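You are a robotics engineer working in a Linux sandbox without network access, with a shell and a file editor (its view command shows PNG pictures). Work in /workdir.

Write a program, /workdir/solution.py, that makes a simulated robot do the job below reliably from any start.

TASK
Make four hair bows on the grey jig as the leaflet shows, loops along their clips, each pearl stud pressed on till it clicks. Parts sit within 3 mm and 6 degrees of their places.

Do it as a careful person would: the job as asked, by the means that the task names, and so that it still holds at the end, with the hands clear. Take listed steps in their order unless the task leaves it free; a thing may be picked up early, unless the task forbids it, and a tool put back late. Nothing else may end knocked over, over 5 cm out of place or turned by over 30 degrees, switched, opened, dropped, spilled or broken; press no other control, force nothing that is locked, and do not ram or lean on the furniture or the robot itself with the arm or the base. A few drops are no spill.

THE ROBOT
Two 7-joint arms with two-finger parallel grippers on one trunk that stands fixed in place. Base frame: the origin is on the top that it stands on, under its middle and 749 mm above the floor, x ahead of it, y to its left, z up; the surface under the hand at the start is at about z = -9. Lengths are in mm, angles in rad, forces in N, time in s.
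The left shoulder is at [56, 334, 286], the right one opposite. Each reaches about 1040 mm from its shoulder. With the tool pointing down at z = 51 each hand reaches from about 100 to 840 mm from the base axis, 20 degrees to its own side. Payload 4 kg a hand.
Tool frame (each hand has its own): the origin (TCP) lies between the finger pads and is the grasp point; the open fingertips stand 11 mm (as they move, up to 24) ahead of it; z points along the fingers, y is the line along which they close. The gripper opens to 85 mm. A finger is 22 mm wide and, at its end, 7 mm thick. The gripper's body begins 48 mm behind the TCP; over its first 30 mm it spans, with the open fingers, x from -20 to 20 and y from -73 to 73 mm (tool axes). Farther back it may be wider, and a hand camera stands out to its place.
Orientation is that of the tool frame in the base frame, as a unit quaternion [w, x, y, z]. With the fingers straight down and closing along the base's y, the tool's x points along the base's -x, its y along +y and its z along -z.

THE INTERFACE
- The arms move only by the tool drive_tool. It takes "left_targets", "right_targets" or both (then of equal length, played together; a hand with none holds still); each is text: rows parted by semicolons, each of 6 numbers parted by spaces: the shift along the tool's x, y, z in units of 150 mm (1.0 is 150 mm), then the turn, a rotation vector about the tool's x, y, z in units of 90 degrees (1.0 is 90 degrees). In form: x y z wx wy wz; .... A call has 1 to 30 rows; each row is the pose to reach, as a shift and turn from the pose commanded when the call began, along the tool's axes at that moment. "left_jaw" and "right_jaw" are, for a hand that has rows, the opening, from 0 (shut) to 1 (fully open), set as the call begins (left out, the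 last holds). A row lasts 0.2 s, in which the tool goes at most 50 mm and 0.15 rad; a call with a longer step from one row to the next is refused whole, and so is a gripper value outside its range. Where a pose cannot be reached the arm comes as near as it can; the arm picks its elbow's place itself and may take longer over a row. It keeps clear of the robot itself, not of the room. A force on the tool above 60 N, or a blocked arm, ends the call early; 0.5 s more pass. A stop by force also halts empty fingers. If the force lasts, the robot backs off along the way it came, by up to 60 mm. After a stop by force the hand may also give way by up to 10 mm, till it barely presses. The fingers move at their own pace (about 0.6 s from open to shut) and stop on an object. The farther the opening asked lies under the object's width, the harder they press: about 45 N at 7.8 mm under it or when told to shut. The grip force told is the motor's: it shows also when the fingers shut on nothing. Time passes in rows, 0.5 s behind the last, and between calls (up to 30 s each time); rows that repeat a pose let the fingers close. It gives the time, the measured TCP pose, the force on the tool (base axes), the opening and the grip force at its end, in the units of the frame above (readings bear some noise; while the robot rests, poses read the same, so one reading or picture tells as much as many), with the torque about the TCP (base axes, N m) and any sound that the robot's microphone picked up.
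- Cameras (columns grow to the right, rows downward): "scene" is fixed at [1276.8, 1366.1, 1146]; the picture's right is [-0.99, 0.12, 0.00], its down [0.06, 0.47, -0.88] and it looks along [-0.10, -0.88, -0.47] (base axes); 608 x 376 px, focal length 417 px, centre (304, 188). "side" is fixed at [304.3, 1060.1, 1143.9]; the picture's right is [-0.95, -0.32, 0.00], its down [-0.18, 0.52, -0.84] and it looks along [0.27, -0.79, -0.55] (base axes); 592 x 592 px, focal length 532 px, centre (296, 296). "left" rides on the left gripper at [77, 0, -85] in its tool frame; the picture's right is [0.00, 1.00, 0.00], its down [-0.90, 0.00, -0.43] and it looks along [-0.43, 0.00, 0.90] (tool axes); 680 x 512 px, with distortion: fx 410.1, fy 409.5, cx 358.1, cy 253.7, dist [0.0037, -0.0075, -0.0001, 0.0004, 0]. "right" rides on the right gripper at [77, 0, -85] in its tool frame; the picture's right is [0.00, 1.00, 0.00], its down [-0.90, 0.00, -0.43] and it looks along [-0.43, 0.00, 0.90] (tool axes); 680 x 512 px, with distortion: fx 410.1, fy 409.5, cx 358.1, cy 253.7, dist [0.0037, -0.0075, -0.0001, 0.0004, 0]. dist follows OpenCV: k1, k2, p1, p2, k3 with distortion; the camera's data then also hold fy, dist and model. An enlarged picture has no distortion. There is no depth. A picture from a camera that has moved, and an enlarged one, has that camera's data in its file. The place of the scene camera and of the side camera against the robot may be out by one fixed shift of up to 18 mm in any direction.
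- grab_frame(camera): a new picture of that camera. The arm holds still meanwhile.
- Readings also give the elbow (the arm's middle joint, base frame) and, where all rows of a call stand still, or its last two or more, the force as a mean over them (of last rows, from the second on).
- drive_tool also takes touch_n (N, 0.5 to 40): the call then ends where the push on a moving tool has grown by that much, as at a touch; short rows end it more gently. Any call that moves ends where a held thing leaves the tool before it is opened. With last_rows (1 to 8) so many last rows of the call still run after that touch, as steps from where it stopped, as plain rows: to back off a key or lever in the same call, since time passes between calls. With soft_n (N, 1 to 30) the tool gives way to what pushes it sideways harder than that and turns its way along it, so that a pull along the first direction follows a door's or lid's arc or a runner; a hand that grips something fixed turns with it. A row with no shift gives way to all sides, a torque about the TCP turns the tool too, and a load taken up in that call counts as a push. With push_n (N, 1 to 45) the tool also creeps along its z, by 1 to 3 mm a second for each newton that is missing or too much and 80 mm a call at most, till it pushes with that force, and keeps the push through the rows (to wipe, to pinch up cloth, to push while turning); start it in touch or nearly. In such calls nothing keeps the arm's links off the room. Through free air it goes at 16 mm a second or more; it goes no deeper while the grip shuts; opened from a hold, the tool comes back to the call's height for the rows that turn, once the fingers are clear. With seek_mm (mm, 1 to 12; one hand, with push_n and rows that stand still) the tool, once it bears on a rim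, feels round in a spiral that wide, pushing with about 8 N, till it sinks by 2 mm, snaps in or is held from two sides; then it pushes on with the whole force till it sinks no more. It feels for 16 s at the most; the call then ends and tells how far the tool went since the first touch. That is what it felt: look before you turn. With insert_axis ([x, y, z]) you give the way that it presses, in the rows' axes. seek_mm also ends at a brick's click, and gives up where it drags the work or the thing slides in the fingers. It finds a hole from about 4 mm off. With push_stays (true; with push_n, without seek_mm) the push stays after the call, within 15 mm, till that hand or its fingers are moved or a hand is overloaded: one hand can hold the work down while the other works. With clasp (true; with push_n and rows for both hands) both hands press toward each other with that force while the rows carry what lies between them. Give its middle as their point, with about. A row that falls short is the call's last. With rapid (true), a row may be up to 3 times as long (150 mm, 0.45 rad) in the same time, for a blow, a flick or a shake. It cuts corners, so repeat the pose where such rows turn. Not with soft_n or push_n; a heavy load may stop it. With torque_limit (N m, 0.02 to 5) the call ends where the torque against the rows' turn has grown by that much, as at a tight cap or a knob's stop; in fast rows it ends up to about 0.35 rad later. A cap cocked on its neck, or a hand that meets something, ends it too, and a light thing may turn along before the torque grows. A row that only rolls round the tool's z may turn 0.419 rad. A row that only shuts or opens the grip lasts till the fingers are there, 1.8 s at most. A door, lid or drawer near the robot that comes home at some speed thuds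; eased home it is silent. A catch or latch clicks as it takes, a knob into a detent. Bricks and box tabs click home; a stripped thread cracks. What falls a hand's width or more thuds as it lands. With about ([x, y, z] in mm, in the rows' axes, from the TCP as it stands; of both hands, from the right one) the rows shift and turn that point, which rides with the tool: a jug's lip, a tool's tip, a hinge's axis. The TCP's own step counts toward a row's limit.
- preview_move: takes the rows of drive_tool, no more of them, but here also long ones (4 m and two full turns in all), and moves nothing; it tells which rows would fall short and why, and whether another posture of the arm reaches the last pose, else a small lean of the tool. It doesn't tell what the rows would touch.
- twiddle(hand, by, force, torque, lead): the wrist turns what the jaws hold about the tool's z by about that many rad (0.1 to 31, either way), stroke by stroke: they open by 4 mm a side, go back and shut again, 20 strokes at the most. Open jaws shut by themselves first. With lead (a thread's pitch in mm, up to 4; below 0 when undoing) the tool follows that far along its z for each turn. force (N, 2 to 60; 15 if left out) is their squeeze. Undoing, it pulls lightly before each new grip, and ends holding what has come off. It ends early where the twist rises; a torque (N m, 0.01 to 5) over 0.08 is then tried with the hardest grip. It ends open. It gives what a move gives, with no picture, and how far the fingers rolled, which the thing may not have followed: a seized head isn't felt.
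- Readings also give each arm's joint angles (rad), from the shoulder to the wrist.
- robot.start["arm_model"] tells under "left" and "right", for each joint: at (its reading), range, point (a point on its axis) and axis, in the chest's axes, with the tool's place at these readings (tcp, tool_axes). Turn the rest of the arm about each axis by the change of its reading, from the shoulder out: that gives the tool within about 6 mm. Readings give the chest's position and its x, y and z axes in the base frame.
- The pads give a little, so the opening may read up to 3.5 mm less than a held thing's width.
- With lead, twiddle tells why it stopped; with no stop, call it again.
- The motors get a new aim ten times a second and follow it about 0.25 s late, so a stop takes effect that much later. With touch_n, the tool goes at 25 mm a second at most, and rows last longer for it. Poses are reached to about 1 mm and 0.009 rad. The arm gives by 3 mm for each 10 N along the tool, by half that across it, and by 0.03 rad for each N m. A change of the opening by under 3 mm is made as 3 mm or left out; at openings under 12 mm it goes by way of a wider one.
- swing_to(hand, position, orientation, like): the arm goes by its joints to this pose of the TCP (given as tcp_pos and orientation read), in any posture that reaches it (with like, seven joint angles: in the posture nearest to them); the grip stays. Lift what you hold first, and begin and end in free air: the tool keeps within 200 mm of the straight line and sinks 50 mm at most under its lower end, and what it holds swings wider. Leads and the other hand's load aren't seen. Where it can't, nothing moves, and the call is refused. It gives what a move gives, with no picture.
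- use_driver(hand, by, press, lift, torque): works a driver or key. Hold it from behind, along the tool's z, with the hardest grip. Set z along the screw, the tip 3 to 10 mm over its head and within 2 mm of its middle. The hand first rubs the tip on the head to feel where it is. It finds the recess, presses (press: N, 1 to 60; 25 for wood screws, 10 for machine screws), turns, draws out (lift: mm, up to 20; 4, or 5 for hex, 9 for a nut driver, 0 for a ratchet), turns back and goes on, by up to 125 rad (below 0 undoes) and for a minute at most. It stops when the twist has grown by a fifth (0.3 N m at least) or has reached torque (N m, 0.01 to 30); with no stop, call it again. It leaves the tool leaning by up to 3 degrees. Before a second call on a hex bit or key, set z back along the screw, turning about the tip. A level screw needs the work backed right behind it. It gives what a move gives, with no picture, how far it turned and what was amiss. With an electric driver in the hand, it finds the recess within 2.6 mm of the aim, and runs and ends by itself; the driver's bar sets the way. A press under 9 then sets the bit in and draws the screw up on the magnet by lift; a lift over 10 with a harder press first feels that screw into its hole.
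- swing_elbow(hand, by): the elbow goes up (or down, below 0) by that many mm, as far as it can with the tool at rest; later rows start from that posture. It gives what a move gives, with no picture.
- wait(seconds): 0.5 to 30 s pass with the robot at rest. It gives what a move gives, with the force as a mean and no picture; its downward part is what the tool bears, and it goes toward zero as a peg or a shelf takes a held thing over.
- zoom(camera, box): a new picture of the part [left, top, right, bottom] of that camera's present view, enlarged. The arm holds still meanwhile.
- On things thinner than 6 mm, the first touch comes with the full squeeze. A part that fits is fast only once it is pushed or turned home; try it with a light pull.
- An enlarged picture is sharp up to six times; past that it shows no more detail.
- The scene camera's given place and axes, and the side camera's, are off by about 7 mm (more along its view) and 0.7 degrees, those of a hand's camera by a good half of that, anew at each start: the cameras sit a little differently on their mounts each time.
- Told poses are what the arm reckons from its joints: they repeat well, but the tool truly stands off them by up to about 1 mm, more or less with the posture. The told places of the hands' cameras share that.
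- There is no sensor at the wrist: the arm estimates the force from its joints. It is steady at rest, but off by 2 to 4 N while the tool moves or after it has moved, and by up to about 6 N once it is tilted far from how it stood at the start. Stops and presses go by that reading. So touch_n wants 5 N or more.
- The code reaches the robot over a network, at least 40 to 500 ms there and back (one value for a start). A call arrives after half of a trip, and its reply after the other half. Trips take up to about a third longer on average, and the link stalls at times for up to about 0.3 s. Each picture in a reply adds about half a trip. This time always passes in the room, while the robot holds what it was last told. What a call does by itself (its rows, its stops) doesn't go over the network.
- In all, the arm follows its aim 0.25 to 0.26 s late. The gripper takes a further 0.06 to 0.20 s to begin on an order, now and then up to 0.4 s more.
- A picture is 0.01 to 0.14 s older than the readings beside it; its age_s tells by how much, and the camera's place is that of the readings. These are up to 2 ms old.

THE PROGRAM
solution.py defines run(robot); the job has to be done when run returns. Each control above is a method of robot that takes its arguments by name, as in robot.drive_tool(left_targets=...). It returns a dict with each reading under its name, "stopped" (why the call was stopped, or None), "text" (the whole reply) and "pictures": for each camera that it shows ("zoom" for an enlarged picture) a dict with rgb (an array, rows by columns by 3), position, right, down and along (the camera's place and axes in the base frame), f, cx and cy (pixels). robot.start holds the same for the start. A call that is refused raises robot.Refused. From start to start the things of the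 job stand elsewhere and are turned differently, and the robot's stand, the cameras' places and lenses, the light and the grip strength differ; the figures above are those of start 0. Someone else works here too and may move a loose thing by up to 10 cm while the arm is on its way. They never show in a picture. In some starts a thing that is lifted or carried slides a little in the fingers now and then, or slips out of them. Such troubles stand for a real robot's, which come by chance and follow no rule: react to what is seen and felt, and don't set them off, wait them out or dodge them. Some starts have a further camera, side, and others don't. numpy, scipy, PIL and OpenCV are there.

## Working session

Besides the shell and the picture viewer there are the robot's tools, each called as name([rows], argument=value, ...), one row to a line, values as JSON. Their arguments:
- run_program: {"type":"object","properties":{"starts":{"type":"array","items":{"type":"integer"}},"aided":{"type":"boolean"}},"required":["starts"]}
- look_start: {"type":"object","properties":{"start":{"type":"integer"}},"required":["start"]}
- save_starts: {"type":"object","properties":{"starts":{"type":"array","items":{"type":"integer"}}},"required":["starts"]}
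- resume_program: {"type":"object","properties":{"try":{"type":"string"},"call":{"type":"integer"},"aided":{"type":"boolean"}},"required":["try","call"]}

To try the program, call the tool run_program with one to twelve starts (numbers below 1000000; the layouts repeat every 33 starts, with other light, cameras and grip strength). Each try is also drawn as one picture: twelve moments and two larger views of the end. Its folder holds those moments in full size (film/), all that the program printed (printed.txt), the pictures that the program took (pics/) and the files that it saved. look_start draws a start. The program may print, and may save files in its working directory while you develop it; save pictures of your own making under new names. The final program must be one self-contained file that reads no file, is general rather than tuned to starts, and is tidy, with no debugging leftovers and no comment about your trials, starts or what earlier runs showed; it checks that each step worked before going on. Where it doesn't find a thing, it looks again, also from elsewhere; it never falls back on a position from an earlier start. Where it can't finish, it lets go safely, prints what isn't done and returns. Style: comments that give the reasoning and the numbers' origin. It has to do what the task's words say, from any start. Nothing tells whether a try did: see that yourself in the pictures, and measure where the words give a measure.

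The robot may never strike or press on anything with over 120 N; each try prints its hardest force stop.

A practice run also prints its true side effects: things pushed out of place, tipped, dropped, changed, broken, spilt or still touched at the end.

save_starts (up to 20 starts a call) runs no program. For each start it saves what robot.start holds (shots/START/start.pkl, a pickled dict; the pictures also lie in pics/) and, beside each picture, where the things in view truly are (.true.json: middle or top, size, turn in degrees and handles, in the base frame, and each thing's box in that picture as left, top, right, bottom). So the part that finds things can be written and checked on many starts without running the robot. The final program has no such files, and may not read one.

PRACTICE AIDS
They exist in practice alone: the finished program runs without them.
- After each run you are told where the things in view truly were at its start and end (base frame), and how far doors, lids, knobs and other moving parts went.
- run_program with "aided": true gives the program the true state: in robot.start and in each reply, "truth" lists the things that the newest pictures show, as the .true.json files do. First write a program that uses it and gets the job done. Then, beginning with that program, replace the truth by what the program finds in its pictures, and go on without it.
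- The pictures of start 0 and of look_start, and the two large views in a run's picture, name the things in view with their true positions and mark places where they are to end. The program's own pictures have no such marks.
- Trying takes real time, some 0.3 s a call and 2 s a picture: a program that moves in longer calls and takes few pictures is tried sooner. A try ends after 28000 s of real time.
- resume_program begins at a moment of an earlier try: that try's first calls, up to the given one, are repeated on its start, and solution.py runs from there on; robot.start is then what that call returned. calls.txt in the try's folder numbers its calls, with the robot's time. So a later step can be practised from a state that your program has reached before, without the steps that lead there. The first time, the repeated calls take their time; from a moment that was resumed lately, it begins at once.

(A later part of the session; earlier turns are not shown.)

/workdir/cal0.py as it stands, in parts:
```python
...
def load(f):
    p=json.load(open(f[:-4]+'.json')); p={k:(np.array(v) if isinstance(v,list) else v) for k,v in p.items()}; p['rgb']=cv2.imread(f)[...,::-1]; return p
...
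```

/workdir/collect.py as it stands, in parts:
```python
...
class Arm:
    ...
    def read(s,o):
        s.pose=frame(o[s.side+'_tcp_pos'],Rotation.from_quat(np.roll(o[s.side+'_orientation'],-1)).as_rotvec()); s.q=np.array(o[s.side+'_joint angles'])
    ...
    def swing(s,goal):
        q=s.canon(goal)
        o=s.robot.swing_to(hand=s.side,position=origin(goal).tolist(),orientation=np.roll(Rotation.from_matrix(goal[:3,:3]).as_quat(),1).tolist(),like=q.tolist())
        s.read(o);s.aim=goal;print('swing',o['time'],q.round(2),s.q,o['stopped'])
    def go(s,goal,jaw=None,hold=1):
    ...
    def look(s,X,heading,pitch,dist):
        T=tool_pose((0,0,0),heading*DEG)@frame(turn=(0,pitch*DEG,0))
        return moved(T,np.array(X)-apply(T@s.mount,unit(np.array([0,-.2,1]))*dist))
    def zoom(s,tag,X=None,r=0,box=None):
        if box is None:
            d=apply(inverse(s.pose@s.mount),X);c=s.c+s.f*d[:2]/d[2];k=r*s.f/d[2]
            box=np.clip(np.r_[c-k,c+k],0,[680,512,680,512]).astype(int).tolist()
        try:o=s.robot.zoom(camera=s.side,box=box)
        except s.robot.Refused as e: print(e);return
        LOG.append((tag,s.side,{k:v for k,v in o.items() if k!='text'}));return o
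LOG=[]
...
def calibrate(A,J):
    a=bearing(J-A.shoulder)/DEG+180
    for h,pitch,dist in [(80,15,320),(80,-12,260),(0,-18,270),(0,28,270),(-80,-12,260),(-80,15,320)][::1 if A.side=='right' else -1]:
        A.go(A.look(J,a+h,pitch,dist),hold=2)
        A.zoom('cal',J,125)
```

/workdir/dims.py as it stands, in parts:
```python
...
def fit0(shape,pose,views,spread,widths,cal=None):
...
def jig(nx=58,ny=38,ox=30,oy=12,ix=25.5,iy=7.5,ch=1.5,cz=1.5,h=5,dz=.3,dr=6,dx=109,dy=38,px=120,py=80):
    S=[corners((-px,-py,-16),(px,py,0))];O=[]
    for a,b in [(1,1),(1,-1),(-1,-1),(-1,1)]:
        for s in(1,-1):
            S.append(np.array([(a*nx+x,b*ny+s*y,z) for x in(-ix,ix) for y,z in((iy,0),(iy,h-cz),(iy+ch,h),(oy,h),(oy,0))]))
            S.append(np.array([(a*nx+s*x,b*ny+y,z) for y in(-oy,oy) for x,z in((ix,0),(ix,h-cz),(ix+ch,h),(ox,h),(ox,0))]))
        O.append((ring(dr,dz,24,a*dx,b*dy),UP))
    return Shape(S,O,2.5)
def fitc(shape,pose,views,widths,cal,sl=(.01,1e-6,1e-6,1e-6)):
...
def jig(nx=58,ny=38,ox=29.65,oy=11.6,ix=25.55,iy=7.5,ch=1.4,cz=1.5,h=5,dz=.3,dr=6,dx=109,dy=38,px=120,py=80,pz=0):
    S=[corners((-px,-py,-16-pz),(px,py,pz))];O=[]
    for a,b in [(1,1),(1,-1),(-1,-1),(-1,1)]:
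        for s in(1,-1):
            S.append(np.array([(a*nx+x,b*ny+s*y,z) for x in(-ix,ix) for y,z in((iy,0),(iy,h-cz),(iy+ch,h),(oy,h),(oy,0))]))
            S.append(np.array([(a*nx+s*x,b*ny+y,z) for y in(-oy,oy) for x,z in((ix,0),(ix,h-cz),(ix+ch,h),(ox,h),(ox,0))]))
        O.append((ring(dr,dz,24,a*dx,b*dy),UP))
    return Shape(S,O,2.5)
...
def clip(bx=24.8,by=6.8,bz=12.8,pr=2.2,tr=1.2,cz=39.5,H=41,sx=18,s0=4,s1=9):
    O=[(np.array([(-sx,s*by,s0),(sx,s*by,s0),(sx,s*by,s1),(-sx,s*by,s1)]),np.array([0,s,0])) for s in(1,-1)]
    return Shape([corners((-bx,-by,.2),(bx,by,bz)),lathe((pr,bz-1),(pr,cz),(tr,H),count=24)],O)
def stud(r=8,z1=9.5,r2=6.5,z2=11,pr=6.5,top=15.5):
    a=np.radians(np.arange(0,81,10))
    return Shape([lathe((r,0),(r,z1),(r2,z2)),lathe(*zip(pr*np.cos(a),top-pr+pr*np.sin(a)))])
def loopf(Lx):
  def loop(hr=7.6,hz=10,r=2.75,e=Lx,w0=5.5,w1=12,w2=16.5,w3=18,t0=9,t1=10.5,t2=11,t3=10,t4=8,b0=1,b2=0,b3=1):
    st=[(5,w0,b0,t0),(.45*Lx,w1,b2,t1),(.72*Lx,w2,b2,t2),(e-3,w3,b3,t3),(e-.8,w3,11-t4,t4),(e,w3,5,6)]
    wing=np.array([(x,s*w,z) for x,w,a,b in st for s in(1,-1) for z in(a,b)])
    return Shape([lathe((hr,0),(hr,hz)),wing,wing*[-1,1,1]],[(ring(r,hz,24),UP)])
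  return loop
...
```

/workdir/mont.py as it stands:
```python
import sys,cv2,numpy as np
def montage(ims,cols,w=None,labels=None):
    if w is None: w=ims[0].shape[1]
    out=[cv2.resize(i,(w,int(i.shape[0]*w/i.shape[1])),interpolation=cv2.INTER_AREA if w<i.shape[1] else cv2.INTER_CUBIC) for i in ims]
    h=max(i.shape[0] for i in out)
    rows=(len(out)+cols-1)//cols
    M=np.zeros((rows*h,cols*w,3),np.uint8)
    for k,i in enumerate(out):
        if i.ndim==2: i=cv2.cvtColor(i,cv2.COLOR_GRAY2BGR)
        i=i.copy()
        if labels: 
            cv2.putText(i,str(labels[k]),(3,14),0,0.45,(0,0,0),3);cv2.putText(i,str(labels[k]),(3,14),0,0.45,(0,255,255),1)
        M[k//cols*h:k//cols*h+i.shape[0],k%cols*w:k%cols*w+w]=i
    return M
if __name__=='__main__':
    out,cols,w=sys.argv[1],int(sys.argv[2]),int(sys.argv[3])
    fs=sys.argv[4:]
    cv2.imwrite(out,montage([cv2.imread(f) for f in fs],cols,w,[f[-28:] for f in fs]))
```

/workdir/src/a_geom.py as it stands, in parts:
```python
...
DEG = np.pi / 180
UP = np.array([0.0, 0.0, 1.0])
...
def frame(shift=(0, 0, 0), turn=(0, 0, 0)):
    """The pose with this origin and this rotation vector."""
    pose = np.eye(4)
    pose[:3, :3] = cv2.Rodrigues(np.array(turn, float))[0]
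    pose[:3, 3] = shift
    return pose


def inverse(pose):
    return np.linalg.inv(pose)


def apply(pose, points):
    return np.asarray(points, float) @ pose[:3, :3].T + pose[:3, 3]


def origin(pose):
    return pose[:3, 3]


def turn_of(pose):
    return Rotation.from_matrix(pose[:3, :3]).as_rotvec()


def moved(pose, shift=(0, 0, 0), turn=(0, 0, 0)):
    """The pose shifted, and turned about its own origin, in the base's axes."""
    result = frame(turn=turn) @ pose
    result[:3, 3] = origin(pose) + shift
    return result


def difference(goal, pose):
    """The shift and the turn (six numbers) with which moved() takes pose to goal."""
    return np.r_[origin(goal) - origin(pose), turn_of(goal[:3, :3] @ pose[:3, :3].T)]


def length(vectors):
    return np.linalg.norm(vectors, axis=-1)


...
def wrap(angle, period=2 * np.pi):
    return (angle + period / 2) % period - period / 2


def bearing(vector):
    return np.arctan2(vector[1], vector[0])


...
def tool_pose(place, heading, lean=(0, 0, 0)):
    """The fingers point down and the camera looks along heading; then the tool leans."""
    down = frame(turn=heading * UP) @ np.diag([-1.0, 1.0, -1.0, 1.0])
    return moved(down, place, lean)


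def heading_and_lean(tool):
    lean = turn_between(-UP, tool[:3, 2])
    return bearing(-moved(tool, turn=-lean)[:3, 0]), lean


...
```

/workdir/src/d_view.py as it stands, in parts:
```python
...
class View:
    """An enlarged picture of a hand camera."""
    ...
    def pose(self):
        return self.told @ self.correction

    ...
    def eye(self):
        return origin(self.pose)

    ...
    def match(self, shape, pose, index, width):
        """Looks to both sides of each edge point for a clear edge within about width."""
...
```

View /workdir/tmp/m.png

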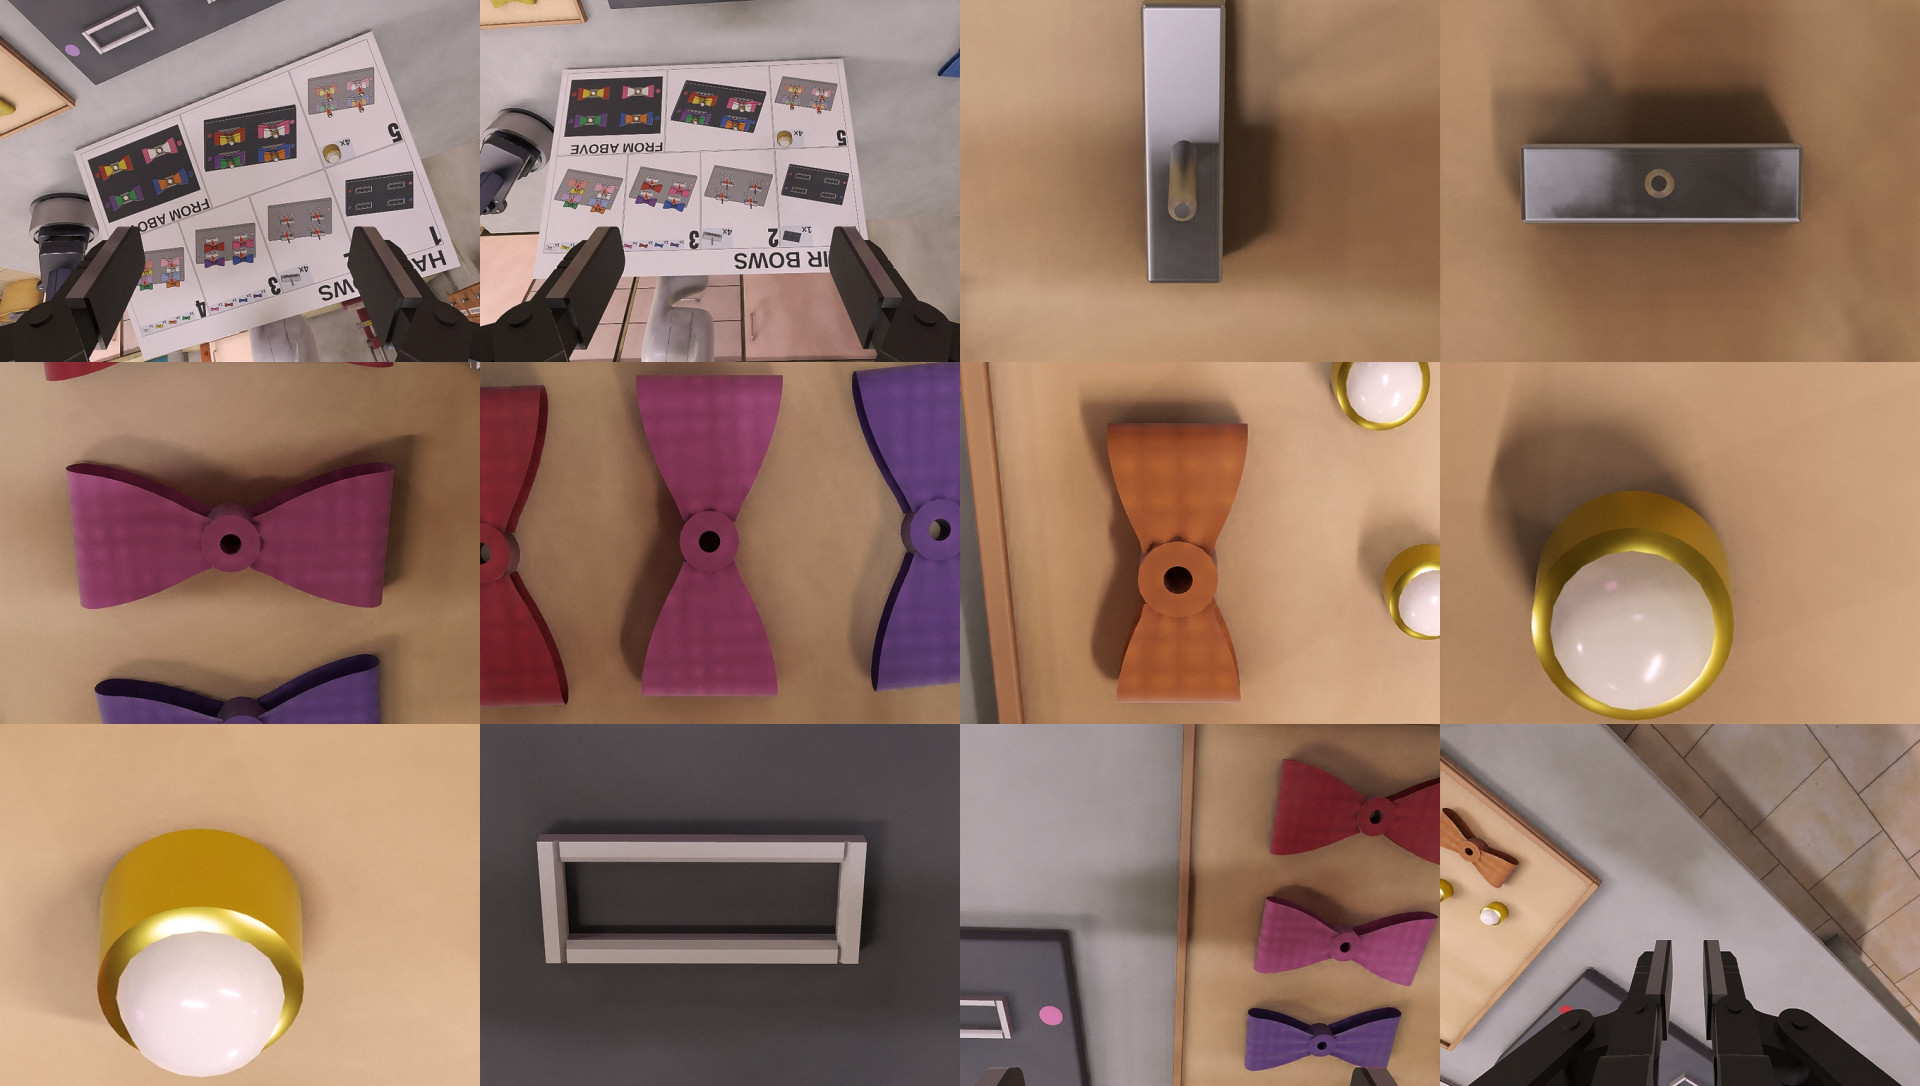

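```bash
cd /workdir && cat > plan.py <<'E'
import json,cv2,numpy as np,glob
from mont import montage
def truth(i):
    out=[]
    for k in (i,i+33):
      for f in glob.glob(f'shots/{k}/pics/*.true.json'):
        for t in json.load(open(f))['things']:
            if not any(u['name']==t['name'] and np.linalg.norm(np.subtract(u['centre'],t['centre']))<12 for u in out): out.append(t)
    return out
if __name__=='__main__':
  ims=[]
  for i in range(20):
    im=np.full((480,480,3),255,np.uint8);P=lambda p:(int(240-p[1]*.42-20),int(440-p[0]*.42))
    for y in(330,-330):
        cv2.circle(im,P((60,y)),20,(0,0,0),-1)
        for r in(245,725):cv2.circle(im,P((60,y)),int(r*.42),(200,200,200),1)
    cv2.circle(im,P((0,0)),23,(0,0,0),-1)
    T=truth(i)
    for t in T:
        a=np.radians(t['yaw']);R=np.array([[np.cos(a),-np.sin(a)],[np.sin(a),np.cos(a)]])
        c=np.array([[1,1],[1,-1],[-1,-1],[-1,1]])*np.array(t['size'][:2])/2@R.T+t['centre'][:2]
        col={'bow clip':(255,0,0),'pearl stud':(0,140,200),'large ribbon loop':(0,0,255),'small ribbon loop':(0,160,0)}.get(t['name'],(90,90,90))
        cv2.polylines(im,[np.array([P(p) for p in c])],True,col,1,cv2.LINE_AA)
    print(i,len(T),{t['name'] for t in T}-{'bow clip','pearl stud','large ribbon loop','small ribbon loop'})
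    ims.append(im)
  cv2.imwrite('tmp/m.png',montage(ims,5,400,list(range(20))))
E
python3 plan.py
```

```text
0 16 {'bow jig'}
1 16 {'bow jig'}
2 17 {'bow jig', 'bow leaflet'}
3 17 {'bow jig'}
4 16 {'bow jig'}
5 19 {'bow leaflet', 'bow jig', 'stud parts board'}
6 18 {'bow jig', 'bow leaflet'}
7 19 {'clip parts board', 'bow leaflet', 'bow jig', 'stud parts board'}
8 19 {'clip parts board', 'bow leaflet', 'bow jig', 'stud parts board'}
9 16 {'bow jig'}
10 16 {'bow jig'}
11 17 {'bow jig'}
12 17 {'bow jig'}
13 16 {'bow jig'}
14 17 {'bow jig'}
15 17 {'bow jig', 'bow leaflet'}
16 16 {'bow jig'}
17 16 {'bow jig'}
18 16 {'bow jig'}
19 16 {'bow jig'}
```

View /workdir/tmp/m.png

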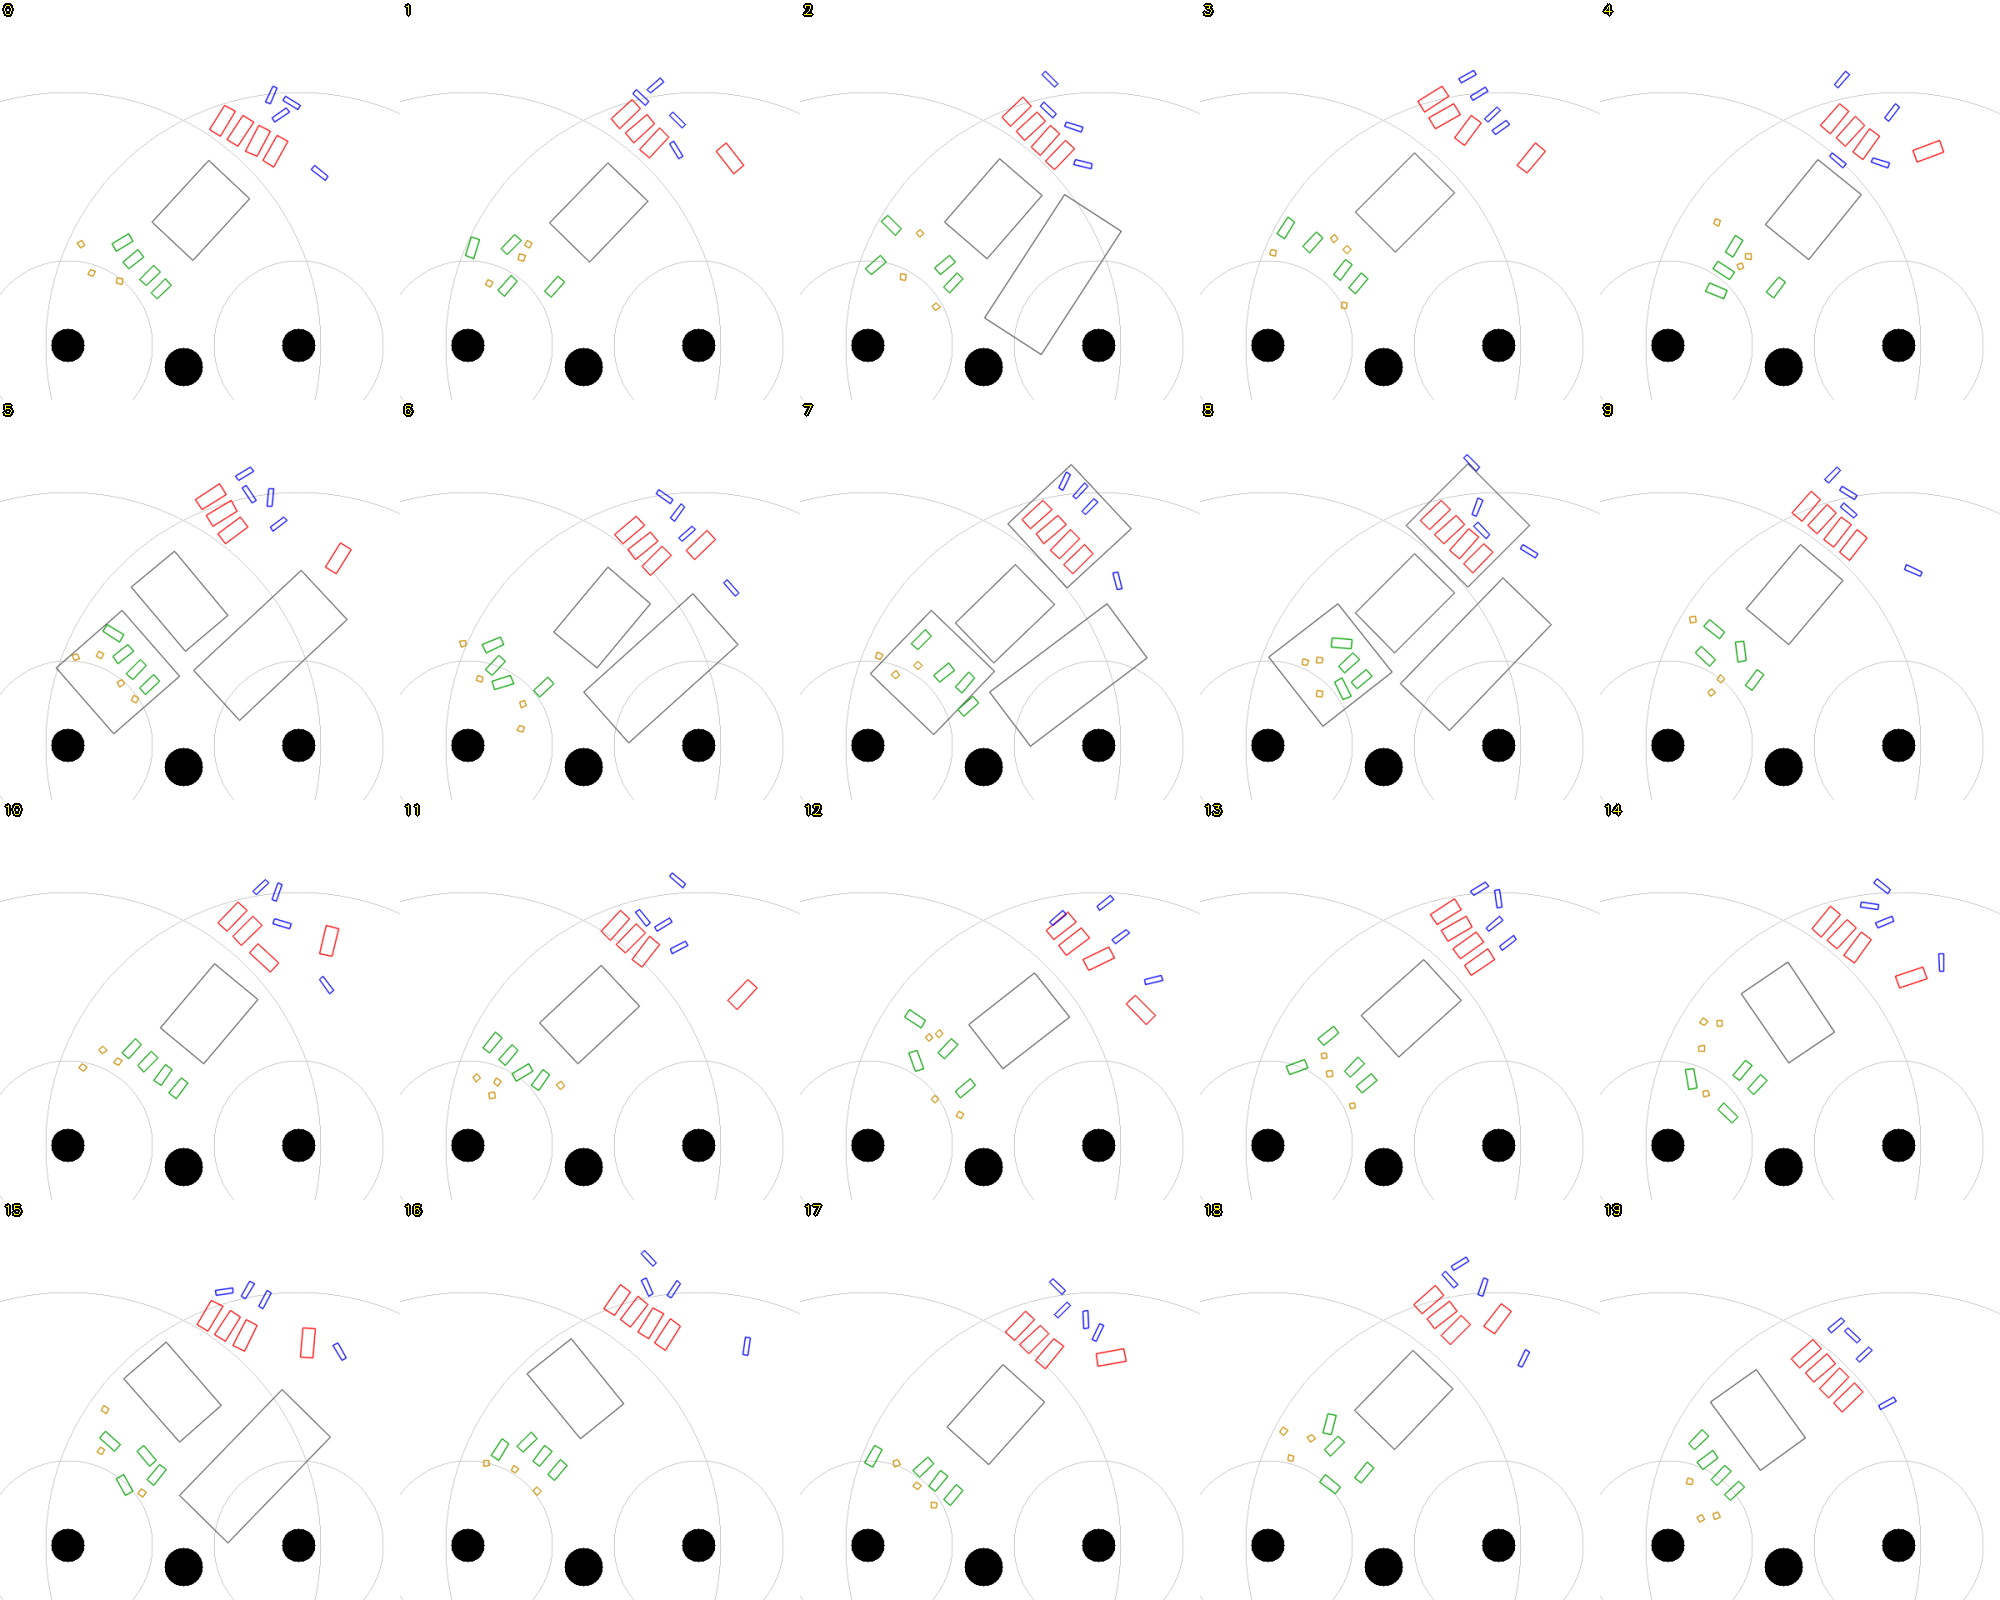

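```bash
cd /workdir && python3 - <<'E'
from plan import truth
for i in (1,12,11,19):
    print(i,[(t['name'][:5],*map(int,t['centre']),int(t['yaw']),t['tilt'],*([t['size']] if t['tilt'] else [])) for t in truth(i)])
import pickle
s=pickle.load(open('shots/1/start.pkl','rb'));print(s['arm_model']['right']);print({k:v for k,v in s['pictures']['right'].items() if k!='rgb'})
E
cat > c2.py <<'E'
def rows(A,ps): return ';'.join(' '.join('%.5f'%v for v in np.r_[origin(r)/150,turn_of(r)/(np.pi/2)]) for r in [inverse(A.aim)@p for p in ps])
def drive(A,ps,**k):
    o=A.robot.drive_tool(right_targets=rows(A,ps),**k);A.read(o);A.aim=ps[-1]
    print('drive',k,origin(ps[-1]).round(1),difference(ps[-1],A.pose).round(3),o['stopped'],o['right_force'],o['right_opening'],o['right_grasp_force'],[l for l in o['text'].split('\n') if not re.match('left|right|chest|truth',l)],[k for k in o if not re.match('left|right|chest',k)])
    if o['stopped'] or 'push_n' in k: A.aim=moved(A.aim,[0,0,A.pose[2,3]-A.aim[2,3]])
    return o
def settle(A,goal):
    for i in range(4):
        d=difference(goal,A.pose)
        if length(d[:2])<.3 and abs(d[2])<.6: break
        drive(A,[moved(A.aim,d[:3]*.8,d[3:]*.8)]*2)
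def down(A,dz,**k):
    n=int(np.ceil(abs(dz)/3));n=min(n,29)
    return drive(A,[moved(A.aim,[0,0,-dz*(i+1)/n]) for i in range(n)],**k)
def main(robot):
    LOG.append(('start',None,robot.start))
    L=Arm(robot,'left');R=Arm(robot,'right')
    tr=robot.start['truth']
    J=np.array(tr[0]['centre'])+[0,0,6]
    L.swing(tool_pose((300,680,330),-120*DEG))
    R.go(tool_pose((*origin(R.pose)[:2],330),0))
    calibrate(R,J);C=np.eye(4)
    JS=jig(px=119.6,py=79.7,pz=-.5,dz=.5)
    JP,c=fitc(JS,frame(J,UP*tr[0]['yaw']*DEG),[View(o['pictures']['zoom'],C,[]) for t,s,o in LOG if t=='cal'],[8,8,6,6,4,4,3,3,2,2,1.5,1,1,.7,.5,.5,.4,.4,.3,.3],C)
    print(JP,c)
    Z=lambda tag,X,r:View(R.zoom(tag,X,r)['pictures']['zoom'],C,[])
    N=JP@frame((58,-38,0))
    far=lambda h,X:(lambda a:a+wrap(h-a,np.pi))(bearing(X-R.shoulder)+np.pi)
    tip=lambda w:24.3-(57.15-np.sqrt(57.15**2-(w/2-5)**2))
    for name,sh,w,h0,z in (('bow clip',clip(),4.5,17,0),('large ribbon loop',loopf(40.5)(),16,1.5,13),('small ribbon loop',loopf(27.55)(w0=5.4,w1=9.4,w2=11.7,w3=12.4),16,1.5,23.3),('pearl stud',stud(),16,2,33.5)):
        t=min([t for t in tr if t['name']==name],key=lambda t:length(np.array(t['centre'])-J))
        P=frame([*t['centre'][:2],t['foot_top_z'][0]],UP*t['yaw']*DEG);X=origin(P)+[0,0,10]
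        h=far(t['yaw']*DEG,X);V=[]
        R.go(tool_pose(X+[0,0,130],h))
        for dy in(40,-40):
            R.go(R.look(X,h/DEG,5,200)@frame((0,dy,0)),jaw=85,hold=2);V.append(Z(name,X,t['size'][0]/2+10))
        P=fit0(sh,P,V,[5,5,5,.01,.01,.1],[3,3,2,2,1,1,.5,.5,.3,.3]);print(name,t,P)
        h=far(bearing(P[:3,0]),X)
        G=tool_pose(origin(P)+[0,0,h0+tip(w)],h)
        R.go(moved(G,[0,0,35]),jaw=w+14,hold=2);settle(R,moved(G,[0,0,35]));down(R,35,touch_n=8);settle(R,G)
        Z('at '+name,X,35)
        drive(R,[R.aim]*5,right_jaw=max(0,w-8)/85);H=inverse(R.pose)@P;H[1,3]=0
        Z('shut '+name,X,35)
        R.go(moved(R.aim,[0,0,90]))
        v=Z('held '+name,apply(R.pose@H,[0,0,8]),35);LOG[-1][2]['H']=H;LOG[-1][2]['T']=R.pose
        T=N@frame((0,0,z))
        G=min([T@frame(turn=UP*a)@inverse(H) for a in(0,np.pi)],key=lambda G:abs(wrap(heading_and_lean(G)[0]-bearing(origin(G)-R.shoulder)-np.pi)))
        up=10 if z==0 else 46-z
        R.go(moved(G,[0,0,70-z]));R.go(moved(G,[0,0,up+8])@frame((0,32,0)),hold=2);Z('side '+name,origin(N)+[0,0,25],40)
        R.go(moved(G,[0,0,up]),hold=2);settle(R,moved(G,[0,0,up]));Z('hover '+name,origin(N)+[0,0,z+up],35)
        print('goal',origin(G));o=down(R,up+2,touch_n=7)
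        Z('down '+name,origin(T),35)
        if name=='pearl stud':
            for f in(10,20,30,42):
                o=drive(R,[R.aim]*6,push_n=f)
                if 'click' in o['text']:break
            Z('down '+name,origin(T),35)
        drive(R,[R.aim]*4,right_jaw=(w+14)/85);R.go(moved(R.aim,[0,0,80]))
        R.go(R.look(origin(T),heading_and_lean(G)[0]/DEG+60,-15,220),jaw=85,hold=2);Z('done '+name,origin(N)+[0,0,20],45)
    # how near the left base does the right hand get?
    R.go(tool_pose((330,150,150),-100*DEG))
    for X in((200,250),(150,220),(110,210),(190,330),(200,290),(110,130),(120,60)):
        for hd in(180,-90,-135):
            G=tool_pose((*X,25),hd*DEG)
            print(X,hd,robot.preview_move(right_targets=rows(R,[moved(G,[0,0,100]),G]))['text'][:300])
    for c in('scene','side'):
        try:robot.grab_frame(camera=c)
        except robot.Refused:pass
E
(cat src/a_geom.py src/b_shape.py src/d_view.py; sed -n '4,$p' dims.py | grep -v '^import glob,cal0'; cat collect.py c2.py) > solution.py; python3 -c "import solution"
```

```text
1 [('bow j', 441, -44, 5, 136, 0), ('bow c', 619, -266, 23, 33, 0), ('large', 680, -162, 8, 131, 0), ('small', 231, 216, 7, -41, 0), ('bow c', 705, -270, 23, 46, 0), ('large', 722, -122, 8, 133, 0), ('small', 229, 82, 7, 138, 0), ('bow c', 769, -164, 23, 48, 0), ('large', 595, -419, 0, -141, 0), ('small', 349, 207, 7, 135, 0), ('bow c', 803, -206, 23, 131, 0), ('large', 639, -203, 8, 137, 0), ('small', 340, 316, -1, 162, 0), ('pearl', 350, 157, 10, 150, 0), ('pearl', 312, 176, 10, 71, 0), ('pearl', 239, 268, 10, 64, 0)]
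12 [('bow j', 417, -102, 2, 128, 0), ('bow c', 533, -486, 12, -77, 0), ('large', 643, -259, 5, 127, 0), ('small', 422, 195, -3, -123, 0), ('bow c', 658, -393, 20, 126, 0), ('large', 688, -222, 5, 129, 0), ('small', 223, 51, 5, 130, 0), ('bow c', 710, -213, 20, -50, 0), ('large', 448, -450, -3, 44, 0), ('small', 337, 101, 5, 139, 0), ('bow c', 754, -348, 20, 128, 0), ('large', 594, -330, 5, 116, 0), ('small', 302, 192, 5, -161, 0), ('pearl', 380, 126, 7, 132, 0), ('pearl', 369, 155, 7, -139, 0), ('pearl', 148, 67, -1, 152, 0), ('pearl', 193, 138, 7, -41, 0)]
11 [('bow j', 435, -18, 7, 133, 0), ('bow c', 627, -273, 25, 118, 0), ('large', 652, -135, 10, 136, 0), ('small', 269, 174, 9, 122, 0), ('bow c', 691, -229, 25, -58, 0), ('large', 690, -91, 10, 138, 0), ('small', 248, 122, 9, 144, 0), ('bow c', 818, -269, 3, -130, 90, [50.0, 14.0, 41.0]), ('large', 492, -455, 2, -43, 0), ('small', 354, 260, 9, 141, 0), ('bow c', 711, -170, 25, -142, 0), ('large', 614, -178, 10, 142, 0), ('small', 319, 214, 9, 138, 0), ('pearl', 242, 246, 12, 55, 0), ('pearl', 204, 261, 12, 7, 0), ('pearl', 232, 65, 4, 127, 0), ('pearl', 254, 305, 12, 37, 0)]
19 [('bow j', 419, 72, 4, -144, 0), ('bow c', 466, -297, 1, -62, 90, [50.0, 14.0, 41.0]), ('large', 567, -106, 7, 130, 0), ('small', 261, 178, 7, 136, 0), ('bow c', 606, -231, 22, 134, 0), ('large', 609, -66, 7, 132, 0), ('small', 217, 140, 7, 133, 0), ('bow c', 661, -198, 22, 48, 0), ('large', 483, -186, 7, 134, 0), ('small', 362, 242, 7, -45, 0), ('bow c', 690, -151, 22, 130, 0), ('large', 525, -146, 7, 136, 0), ('small', 305, 216, 7, 127, 0), ('pearl', 146, 191, 9, 23, 0), ('pearl', 138, 235, 9, -151, 0), ('pearl', 243, 267, 9, -103, 0)]
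{'at': [0.79395, 0.36582, -0.00716, 1.46416, 0.0014, 1.31109, 2.34206], 'range': [[-3.05433, 3.05433], [-2.19911, 2.19911], [-3.05433, 3.05433], [0.03491, 2.53073], [-3.05433, 3.05433], [-2.04204, 2.04204], [-3.05433, 3.05433]], 'point': [[60.0, -330.0, -128.3], [63.8, -333.8, 0.0], [121.1, -284.6, 196.5], [169.3, -226.4, 393.0], [304.9, -77.3, 339.5], [376.1, -3.6, 312.4], [375.9, -3.3, 144.9]], 'axis': [[0.0, 0.0, 1.0], [-0.7131, 0.701, 0.0], [-0.2508, -0.2551, -0.9338], [-0.7178, 0.6963, 0.0025], [-0.6726, -0.6942, 0.2564], [-0.718, 0.696, 0.0011], [0.0005, -0.0011, 1.0]], 'slides': [False, False, False, False, False, False, False], 'tcp': [375.8, -3.2, 2.9], 'tool_axes': [[-1.0, -0.0013, 0.0005], [-0.0013, 1.0, 0.0011], [-0.0005, 0.0011, -1.0]]}
{'position': array([299.6,  -2.7, 373.7]), 'right': array([-0.0018,  1.    ,  0.0023]), 'down': array([9.025e-01, 7.000e-04, 4.307e-01]), 'along': array([ 0.4306,  0.0028, -0.9025]), 'f': 410.1, 'cx': 358.1, 'cy': 253.7, 'fy': 409.5, 'dist': array([ 0.0037, -0.0075, -0.0001,  0.0004,  0.    ]), 'model': 'radial', 'age_s': 0.028}
```

run_program(starts=[1], aided=true)

```text
start 1: the program ran to its end; ended at 194 s after 169 calls; force stops 0; side effects: none; picture: runs/008_start1/film.png
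truly, at the start (base frame, mm): bow jig middle [441.0, -44.0, 5.0], turned 136.0 degrees; bow clip middle [619.0, -266.0, 23.0], turned 33.0 degrees; large ribbon loop middle [680.0, -162.0, 8.0], turned 131.0 degrees; small ribbon loop middle [231.0, 216.0, 7.0], turned -41.0 degrees; bow clip middle [705.0, -270.0, 23.0], turned 46.0 degrees; large ribbon loop middle [722.0, -122.0, 8.0], turned 133.0 degrees; small ribbon loop middle [229.0, 82.0, 7.0], turned 138.0 degrees; bow clip middle [769.0, -164.0, 23.0], turned 48.0 degrees; large ribbon loop middle [595.0, -419.0, 0.0], turned -141.0 degrees; small ribbon loop middle [349.0, 207.0, 7.0], turned 135.0 degrees; bow clip middle [803.0, -206.0, 23.0], turned 131.0 degrees; large ribbon loop middle [639.0, -203.0, 8.0], turned 137.0 degrees; small ribbon loop middle [340.0, 316.0, -1.0], turned 162.0 degrees; pearl stud middle [350.0, 157.0, 10.0], turned 150.0 degrees; pearl stud middle [312.0, 176.0, 10.0], turned 71.0 degrees; pearl stud middle [239.0, 268.0, 10.0], turned 64.0 degrees
truly, at the end (base frame, mm): bow jig middle [441.0, -44.0, 5.0], turned 136.0 degrees; bow clip middle [426.0, 23.0, 31.0], turned -44.0 degrees; large ribbon loop middle [680.0, -162.0, 8.0], turned 131.0 degrees; small ribbon loop middle [231.0, 216.0, 7.0], turned -41.0 degrees; bow clip middle [705.0, -270.0, 23.0], turned 46.0 degrees; large ribbon loop middle [722.0, -122.0, 8.0], turned 133.0 degrees; small ribbon loop middle [426.0, 23.0, 38.0], turned -44.0 degrees; bow clip middle [769.0, -164.0, 23.0], turned 48.0 degrees; large ribbon loop middle [595.0, -419.0, 0.0], turned -141.0 degrees; small ribbon loop middle [349.0, 208.0, 7.0], turned 135.0 degrees; bow clip middle [803.0, -206.0, 23.0], turned 131.0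 degrees; large ribbon loop middle [426.0, 24.0, 28.0], turned 136.0 degrees; small ribbon loop middle [340.0, 316.0, -1.0], turned 162.0 degrees; pearl stud middle [426.0, 23.0, 52.0], turned 136.0 degrees; pearl stud middle [312.0, 176.0, 10.0], turned 71.0 degrees; pearl stud middle [239.0, 268.0, 10.0], turned 64.0 degrees
```

```bash
cd /workdir && grep -v '^right' runs/008_start1/log.txt | cut -c1-420 | sed "s/\['stopped', 'text', 'time'.*//" | grep -v "^drive {} " ; python3 - <<'E'
import pickle,cv2,numpy as np
from mont import montage
L=pickle.load(open('runs/008_start1/log.pkl','rb'))
S=[(t,o['pictures']['zoom']['rgb'][...,::-1]) for t,s,o in L if t.split()[0] in('at','held','side','down','done')]
S=S[:-2]+S[-1:]
cv2.imwrite('tmp/m.png',montage([s[1] for s in S],5,400,[s[0] for s in S]))
E
```

```text
swing 7.3 [-0.97  0.27  0.    1.46  0.    1.41 -0.07] [-0.925  0.278  0.065  1.456 -0.017  1.414 -0.058] None
[[ -0.722  -0.692  -0.001 440.941]
 [  0.692  -0.722  -0.003 -42.142]
 [  0.001  -0.003   1.      9.838]
 [  0.      0.      0.      1.   ]] [ 1.329  1.191  0.716  0.003  0.005 -0.002  0.004  0.     0.    -0.   ]
bow clip {'name': 'bow clip', 'centre': [619.0, -266.0, 23.0], 'size': [50.0, 14.0, 41.0], 'yaw': 33.0, 'tilt': 0, 'foot_top_z': [2.0, 43.0]} [[   0.834   -0.551   -0.003  619.569]
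 [   0.551    0.834    0.022 -265.349]
 [  -0.01    -0.02     1.       4.004]
 [   0.       0.       0.       1.   ]]
drive {'touch_n': 8} [ 620.3 -265.4   45.6] [ 0.749 -0.028  0.397  0.004 -0.005  0.001] None [-1.4, -0.2, 1.3] 18.7 0.5 ['time: 42.1'] 
drive {'right_jaw': 0.0} [ 620.3 -265.4   45.6] [ 0.549 -0.028  0.097 -0.005 -0.004  0.001] None [-1.8, -0.1, 1.5] 4.4 81.5 ['time: 44.3'] 
goal [424.211  24.469  51.518]
drive {'touch_n': 7} [424.7  24.5  49.4] [ 0.626  0.45  -4.286 -0.     0.003 -0.001] stopped in row 4 (right hand): the force on the tool changed by as much as was asked; the commanded pose now lies on the row's line, as far along as the tool got [-0.8, -0.4, 2.5] 4.4 81.1 ['time: 57.6', "stopped in row 4 (right hand): the force on the tool changed by as much as was asked; the commanded pose now lies on the row's lin
drive {'right_jaw': 0.21764705882352942} [424.7  24.5  53.7] [ 0.626  0.35   0.    -0.     0.003 -0.001] None [-0.9, -0.2, 1.9] 18.7 0.1 ['time: 59.6'] 
large ribbon loop {'name': 'large ribbon loop', 'centre': [639.0, -203.0, 8.0], 'size': [82.0, 36.0, 11.0], 'yaw': 137.0, 'tilt': 0, 'foot_top_z': [2.0, 13.0]} [[  -0.737   -0.676   -0.002  639.317]
 [   0.676   -0.737    0.001 -201.605]
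 [  -0.003   -0.001    1.       2.386]
 [   0.       0.       0.       1.   ]]
drive {'touch_n': 8} [ 639.8 -201.4   27.7] [ 0.37  -0.182  0.128 -0.002 -0.    -0.002] None [-1.7, 0.2, 1.7] 29.9 0.0 ['time: 78.6'] 
drive {'right_jaw': 0.09411764705882353} [ 640.  -201.6   28.3] [ 0.87  -0.154 -0.295  0.     0.003 -0.002] None [-0.2, -1.3, 1.7] 14.3 57.6 ['time: 84.0'] 
goal [425.075  25.35   49.264]
drive {'touch_n': 7} [425.4  25.7  47. ] [ 0.156 -0.451 -1.234 -0.     0.002 -0.004] None [-1.8, -0.5, 3.0] 17.2 82.4 ['time: 95.7'] 
drive {'right_jaw': 0.35294117647058826} [425.4  25.7  47. ] [ 0.356 -0.551 -0.234  0.     0.004  0.005] None [-0.7, -0.6, 0.8] 29.7 0.0 ['time: 97.6'] 
small ribbon loop {'name': 'small ribbon loop', 'centre': [229.0, 82.0, 7.0], 'size': [56.0, 25.0, 10.0], 'yaw': 138.0, 'tilt': 0, 'foot_top_z': [2.0, 12.0]} [[ -0.745  -0.667   0.003 228.054]
 [  0.667  -0.745  -0.005  83.385]
 [  0.006  -0.002   1.      2.446]
 [  0.      0.      0.      1.   ]]
drive {'touch_n': 8} [228.6  83.3  28.2] [ 0.027  0.535  0.124 -0.001 -0.004 -0.005] None [-0.9, 1.4, 2.2] 30.8 0.1 ['time: 118.2'] 
drive {'right_jaw': 0.09411764705882353} [228.4  83.4  28.4] [-0.201  0.146 -0.06  -0.001 -0.004  0.003] None [-0.1, -0.2, 0.3] 14.3 57.2 ['time: 124.6'] 
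goal [425.034  25.414  59.406]
drive {'touch_n': 7} [425.8  25.3  57.5] [ 0.082  0.046 -1.909  0.004  0.003 -0.002] None [-1.1, 0.0, 3.1] 14.3 57.0 ['time: 138.6'] 
drive {'right_jaw': 0.35294117647058826} [425.8  25.3  57.5] [ 0.182  0.046 -0.309  0.003 -0.005 -0.002] None [-1.6, -0.1, -0.2] 29.9 0.1 ['time: 140.4'] 
pearl stud {'name': 'pearl stud', 'centre': [350.0, 157.0, 10.0], 'size': [16.0, 16.0, 15.0], 'yaw': 150.0, 'tilt': 0, 'foot_top_z': [2.0, 18.0]} [[ -0.868  -0.496   0.002 349.164]
 [  0.496  -0.868  -0.001 158.153]
 [  0.003  -0.      1.      2.351]
 [  0.      0.      0.      1.   ]]
drive {'touch_n': 8} [349.2 157.7  28.7] [ 0.436  0.02  -0.633  0.003 -0.002  0.005] None [-1.0, -1.1, 2.2] 30.8 0.1 ['time: 157.8'] 
drive {'right_jaw': 0.09411764705882353} [349.5 158.1  28.1] [ 0.427  0.383  0.085  0.002  0.002 -0.001] None [-0.5, -0.3, 1.0] 16.1 54.9 ['time: 161.0'] 
goal [425.329  25.103  69.199]
drive {'touch_n': 7} [425.3  25.4  66.6] [ 0.161 -0.746 -4.244 -0.001 -0.002  0.003] stopped in row 5 (right hand): the force on the tool changed by as much as was asked; the commanded pose now lies on the row's line, as far along as the tool got [-1.4, 0.8, 1.0] 16.1 55.5 ['time: 173.1', "stopped in row 5 (right hand): the force on the tool changed by as much as was asked; the commanded pose now lies on the row's li
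drive {'push_n': 10} [425.3  25.4  70.8] [-0.839 -0.846  0.4   -0.005 -0.001  0.003] None [-2.9, 0.2, 11.4] 16.1 55.9 ['time: 175.2'] 
drive {'push_n': 20} [425.3  25.4  70.4] [-1.239 -1.046  0.3   -0.004  0.001  0.004] None [-3.2, -2.4, 19.7] 16.1 55.3 ['time: 177.0'] 
drive {'push_n': 30} [425.3  25.4  70.1] [-2.039 -1.646  1.4   -0.007  0.005  0.003] None [-5.6, -3.1, 28.9] 16.1 56.0 ['time: 178.8', 'heard: snap'] 
drive {'push_n': 42} [425.3  25.4  68.7] [-1.739 -0.846  3.5   -0.008  0.003  0.004] None [-9.1, -5.5, 41.2] 15.6 55.2 ['time: 180.7'] 
drive {'right_jaw': 0.35294117647058826} [425.3  25.4  65.2] [-1.739 -0.346 -0.5   -0.006  0.002  0.004] None [-0.8, 0.5, 0.9] 29.9 0.0 ['time: 183.5'] 
(200, 250) 180 every row is in reach
(200, 250) -90 every row is in reach
(200, 250) -135 every row is in reach
(150, 220) 180 every row is in reach
(150, 220) -90 right hand would fall short: row 1 (row 1: the arm would meet the other arm; short by 5.0 mm and 0.0 rad; another posture of the arm reaches the last pose)
(150, 220) -135 every row is in reach
(110, 210) 180 every row is in reach
(110, 210) -90 right hand would fall short: row 1, 2 (row 1: the arm would meet the other arm; short by 24.0 mm and 0.017 rad; no clear posture reaches the last pose from here; it does with the tool turned by [0.0, 0.262, 0.0] rad about the base axes)
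(110, 210) -135 every row is in reach
(190, 330) 180 every row is in reach
(190, 330) -90 right hand would fall short: row 1, 2 (row 1: the arm would meet the robot's body; short by 6.0 mm and 0.0 rad; no clear posture reaches the last pose from here; it does with the tool turned by [0.192, 0.192, 0.0] rad about the base axes)
(190, 330) -135 every row is in reach
(200, 290) 180 every row is in reach
(200, 290) -90 every row is in reach
(200, 290) -135 every row is in reach
(110, 130) 180 every row is in reach
(110, 130) -90 every row is in reach
(110, 130) -135 every row is in reach
(120, 60) 180 every row is in reach
(120, 60) -90 every row is in reach
(120, 60) -135 every row is in reach
```

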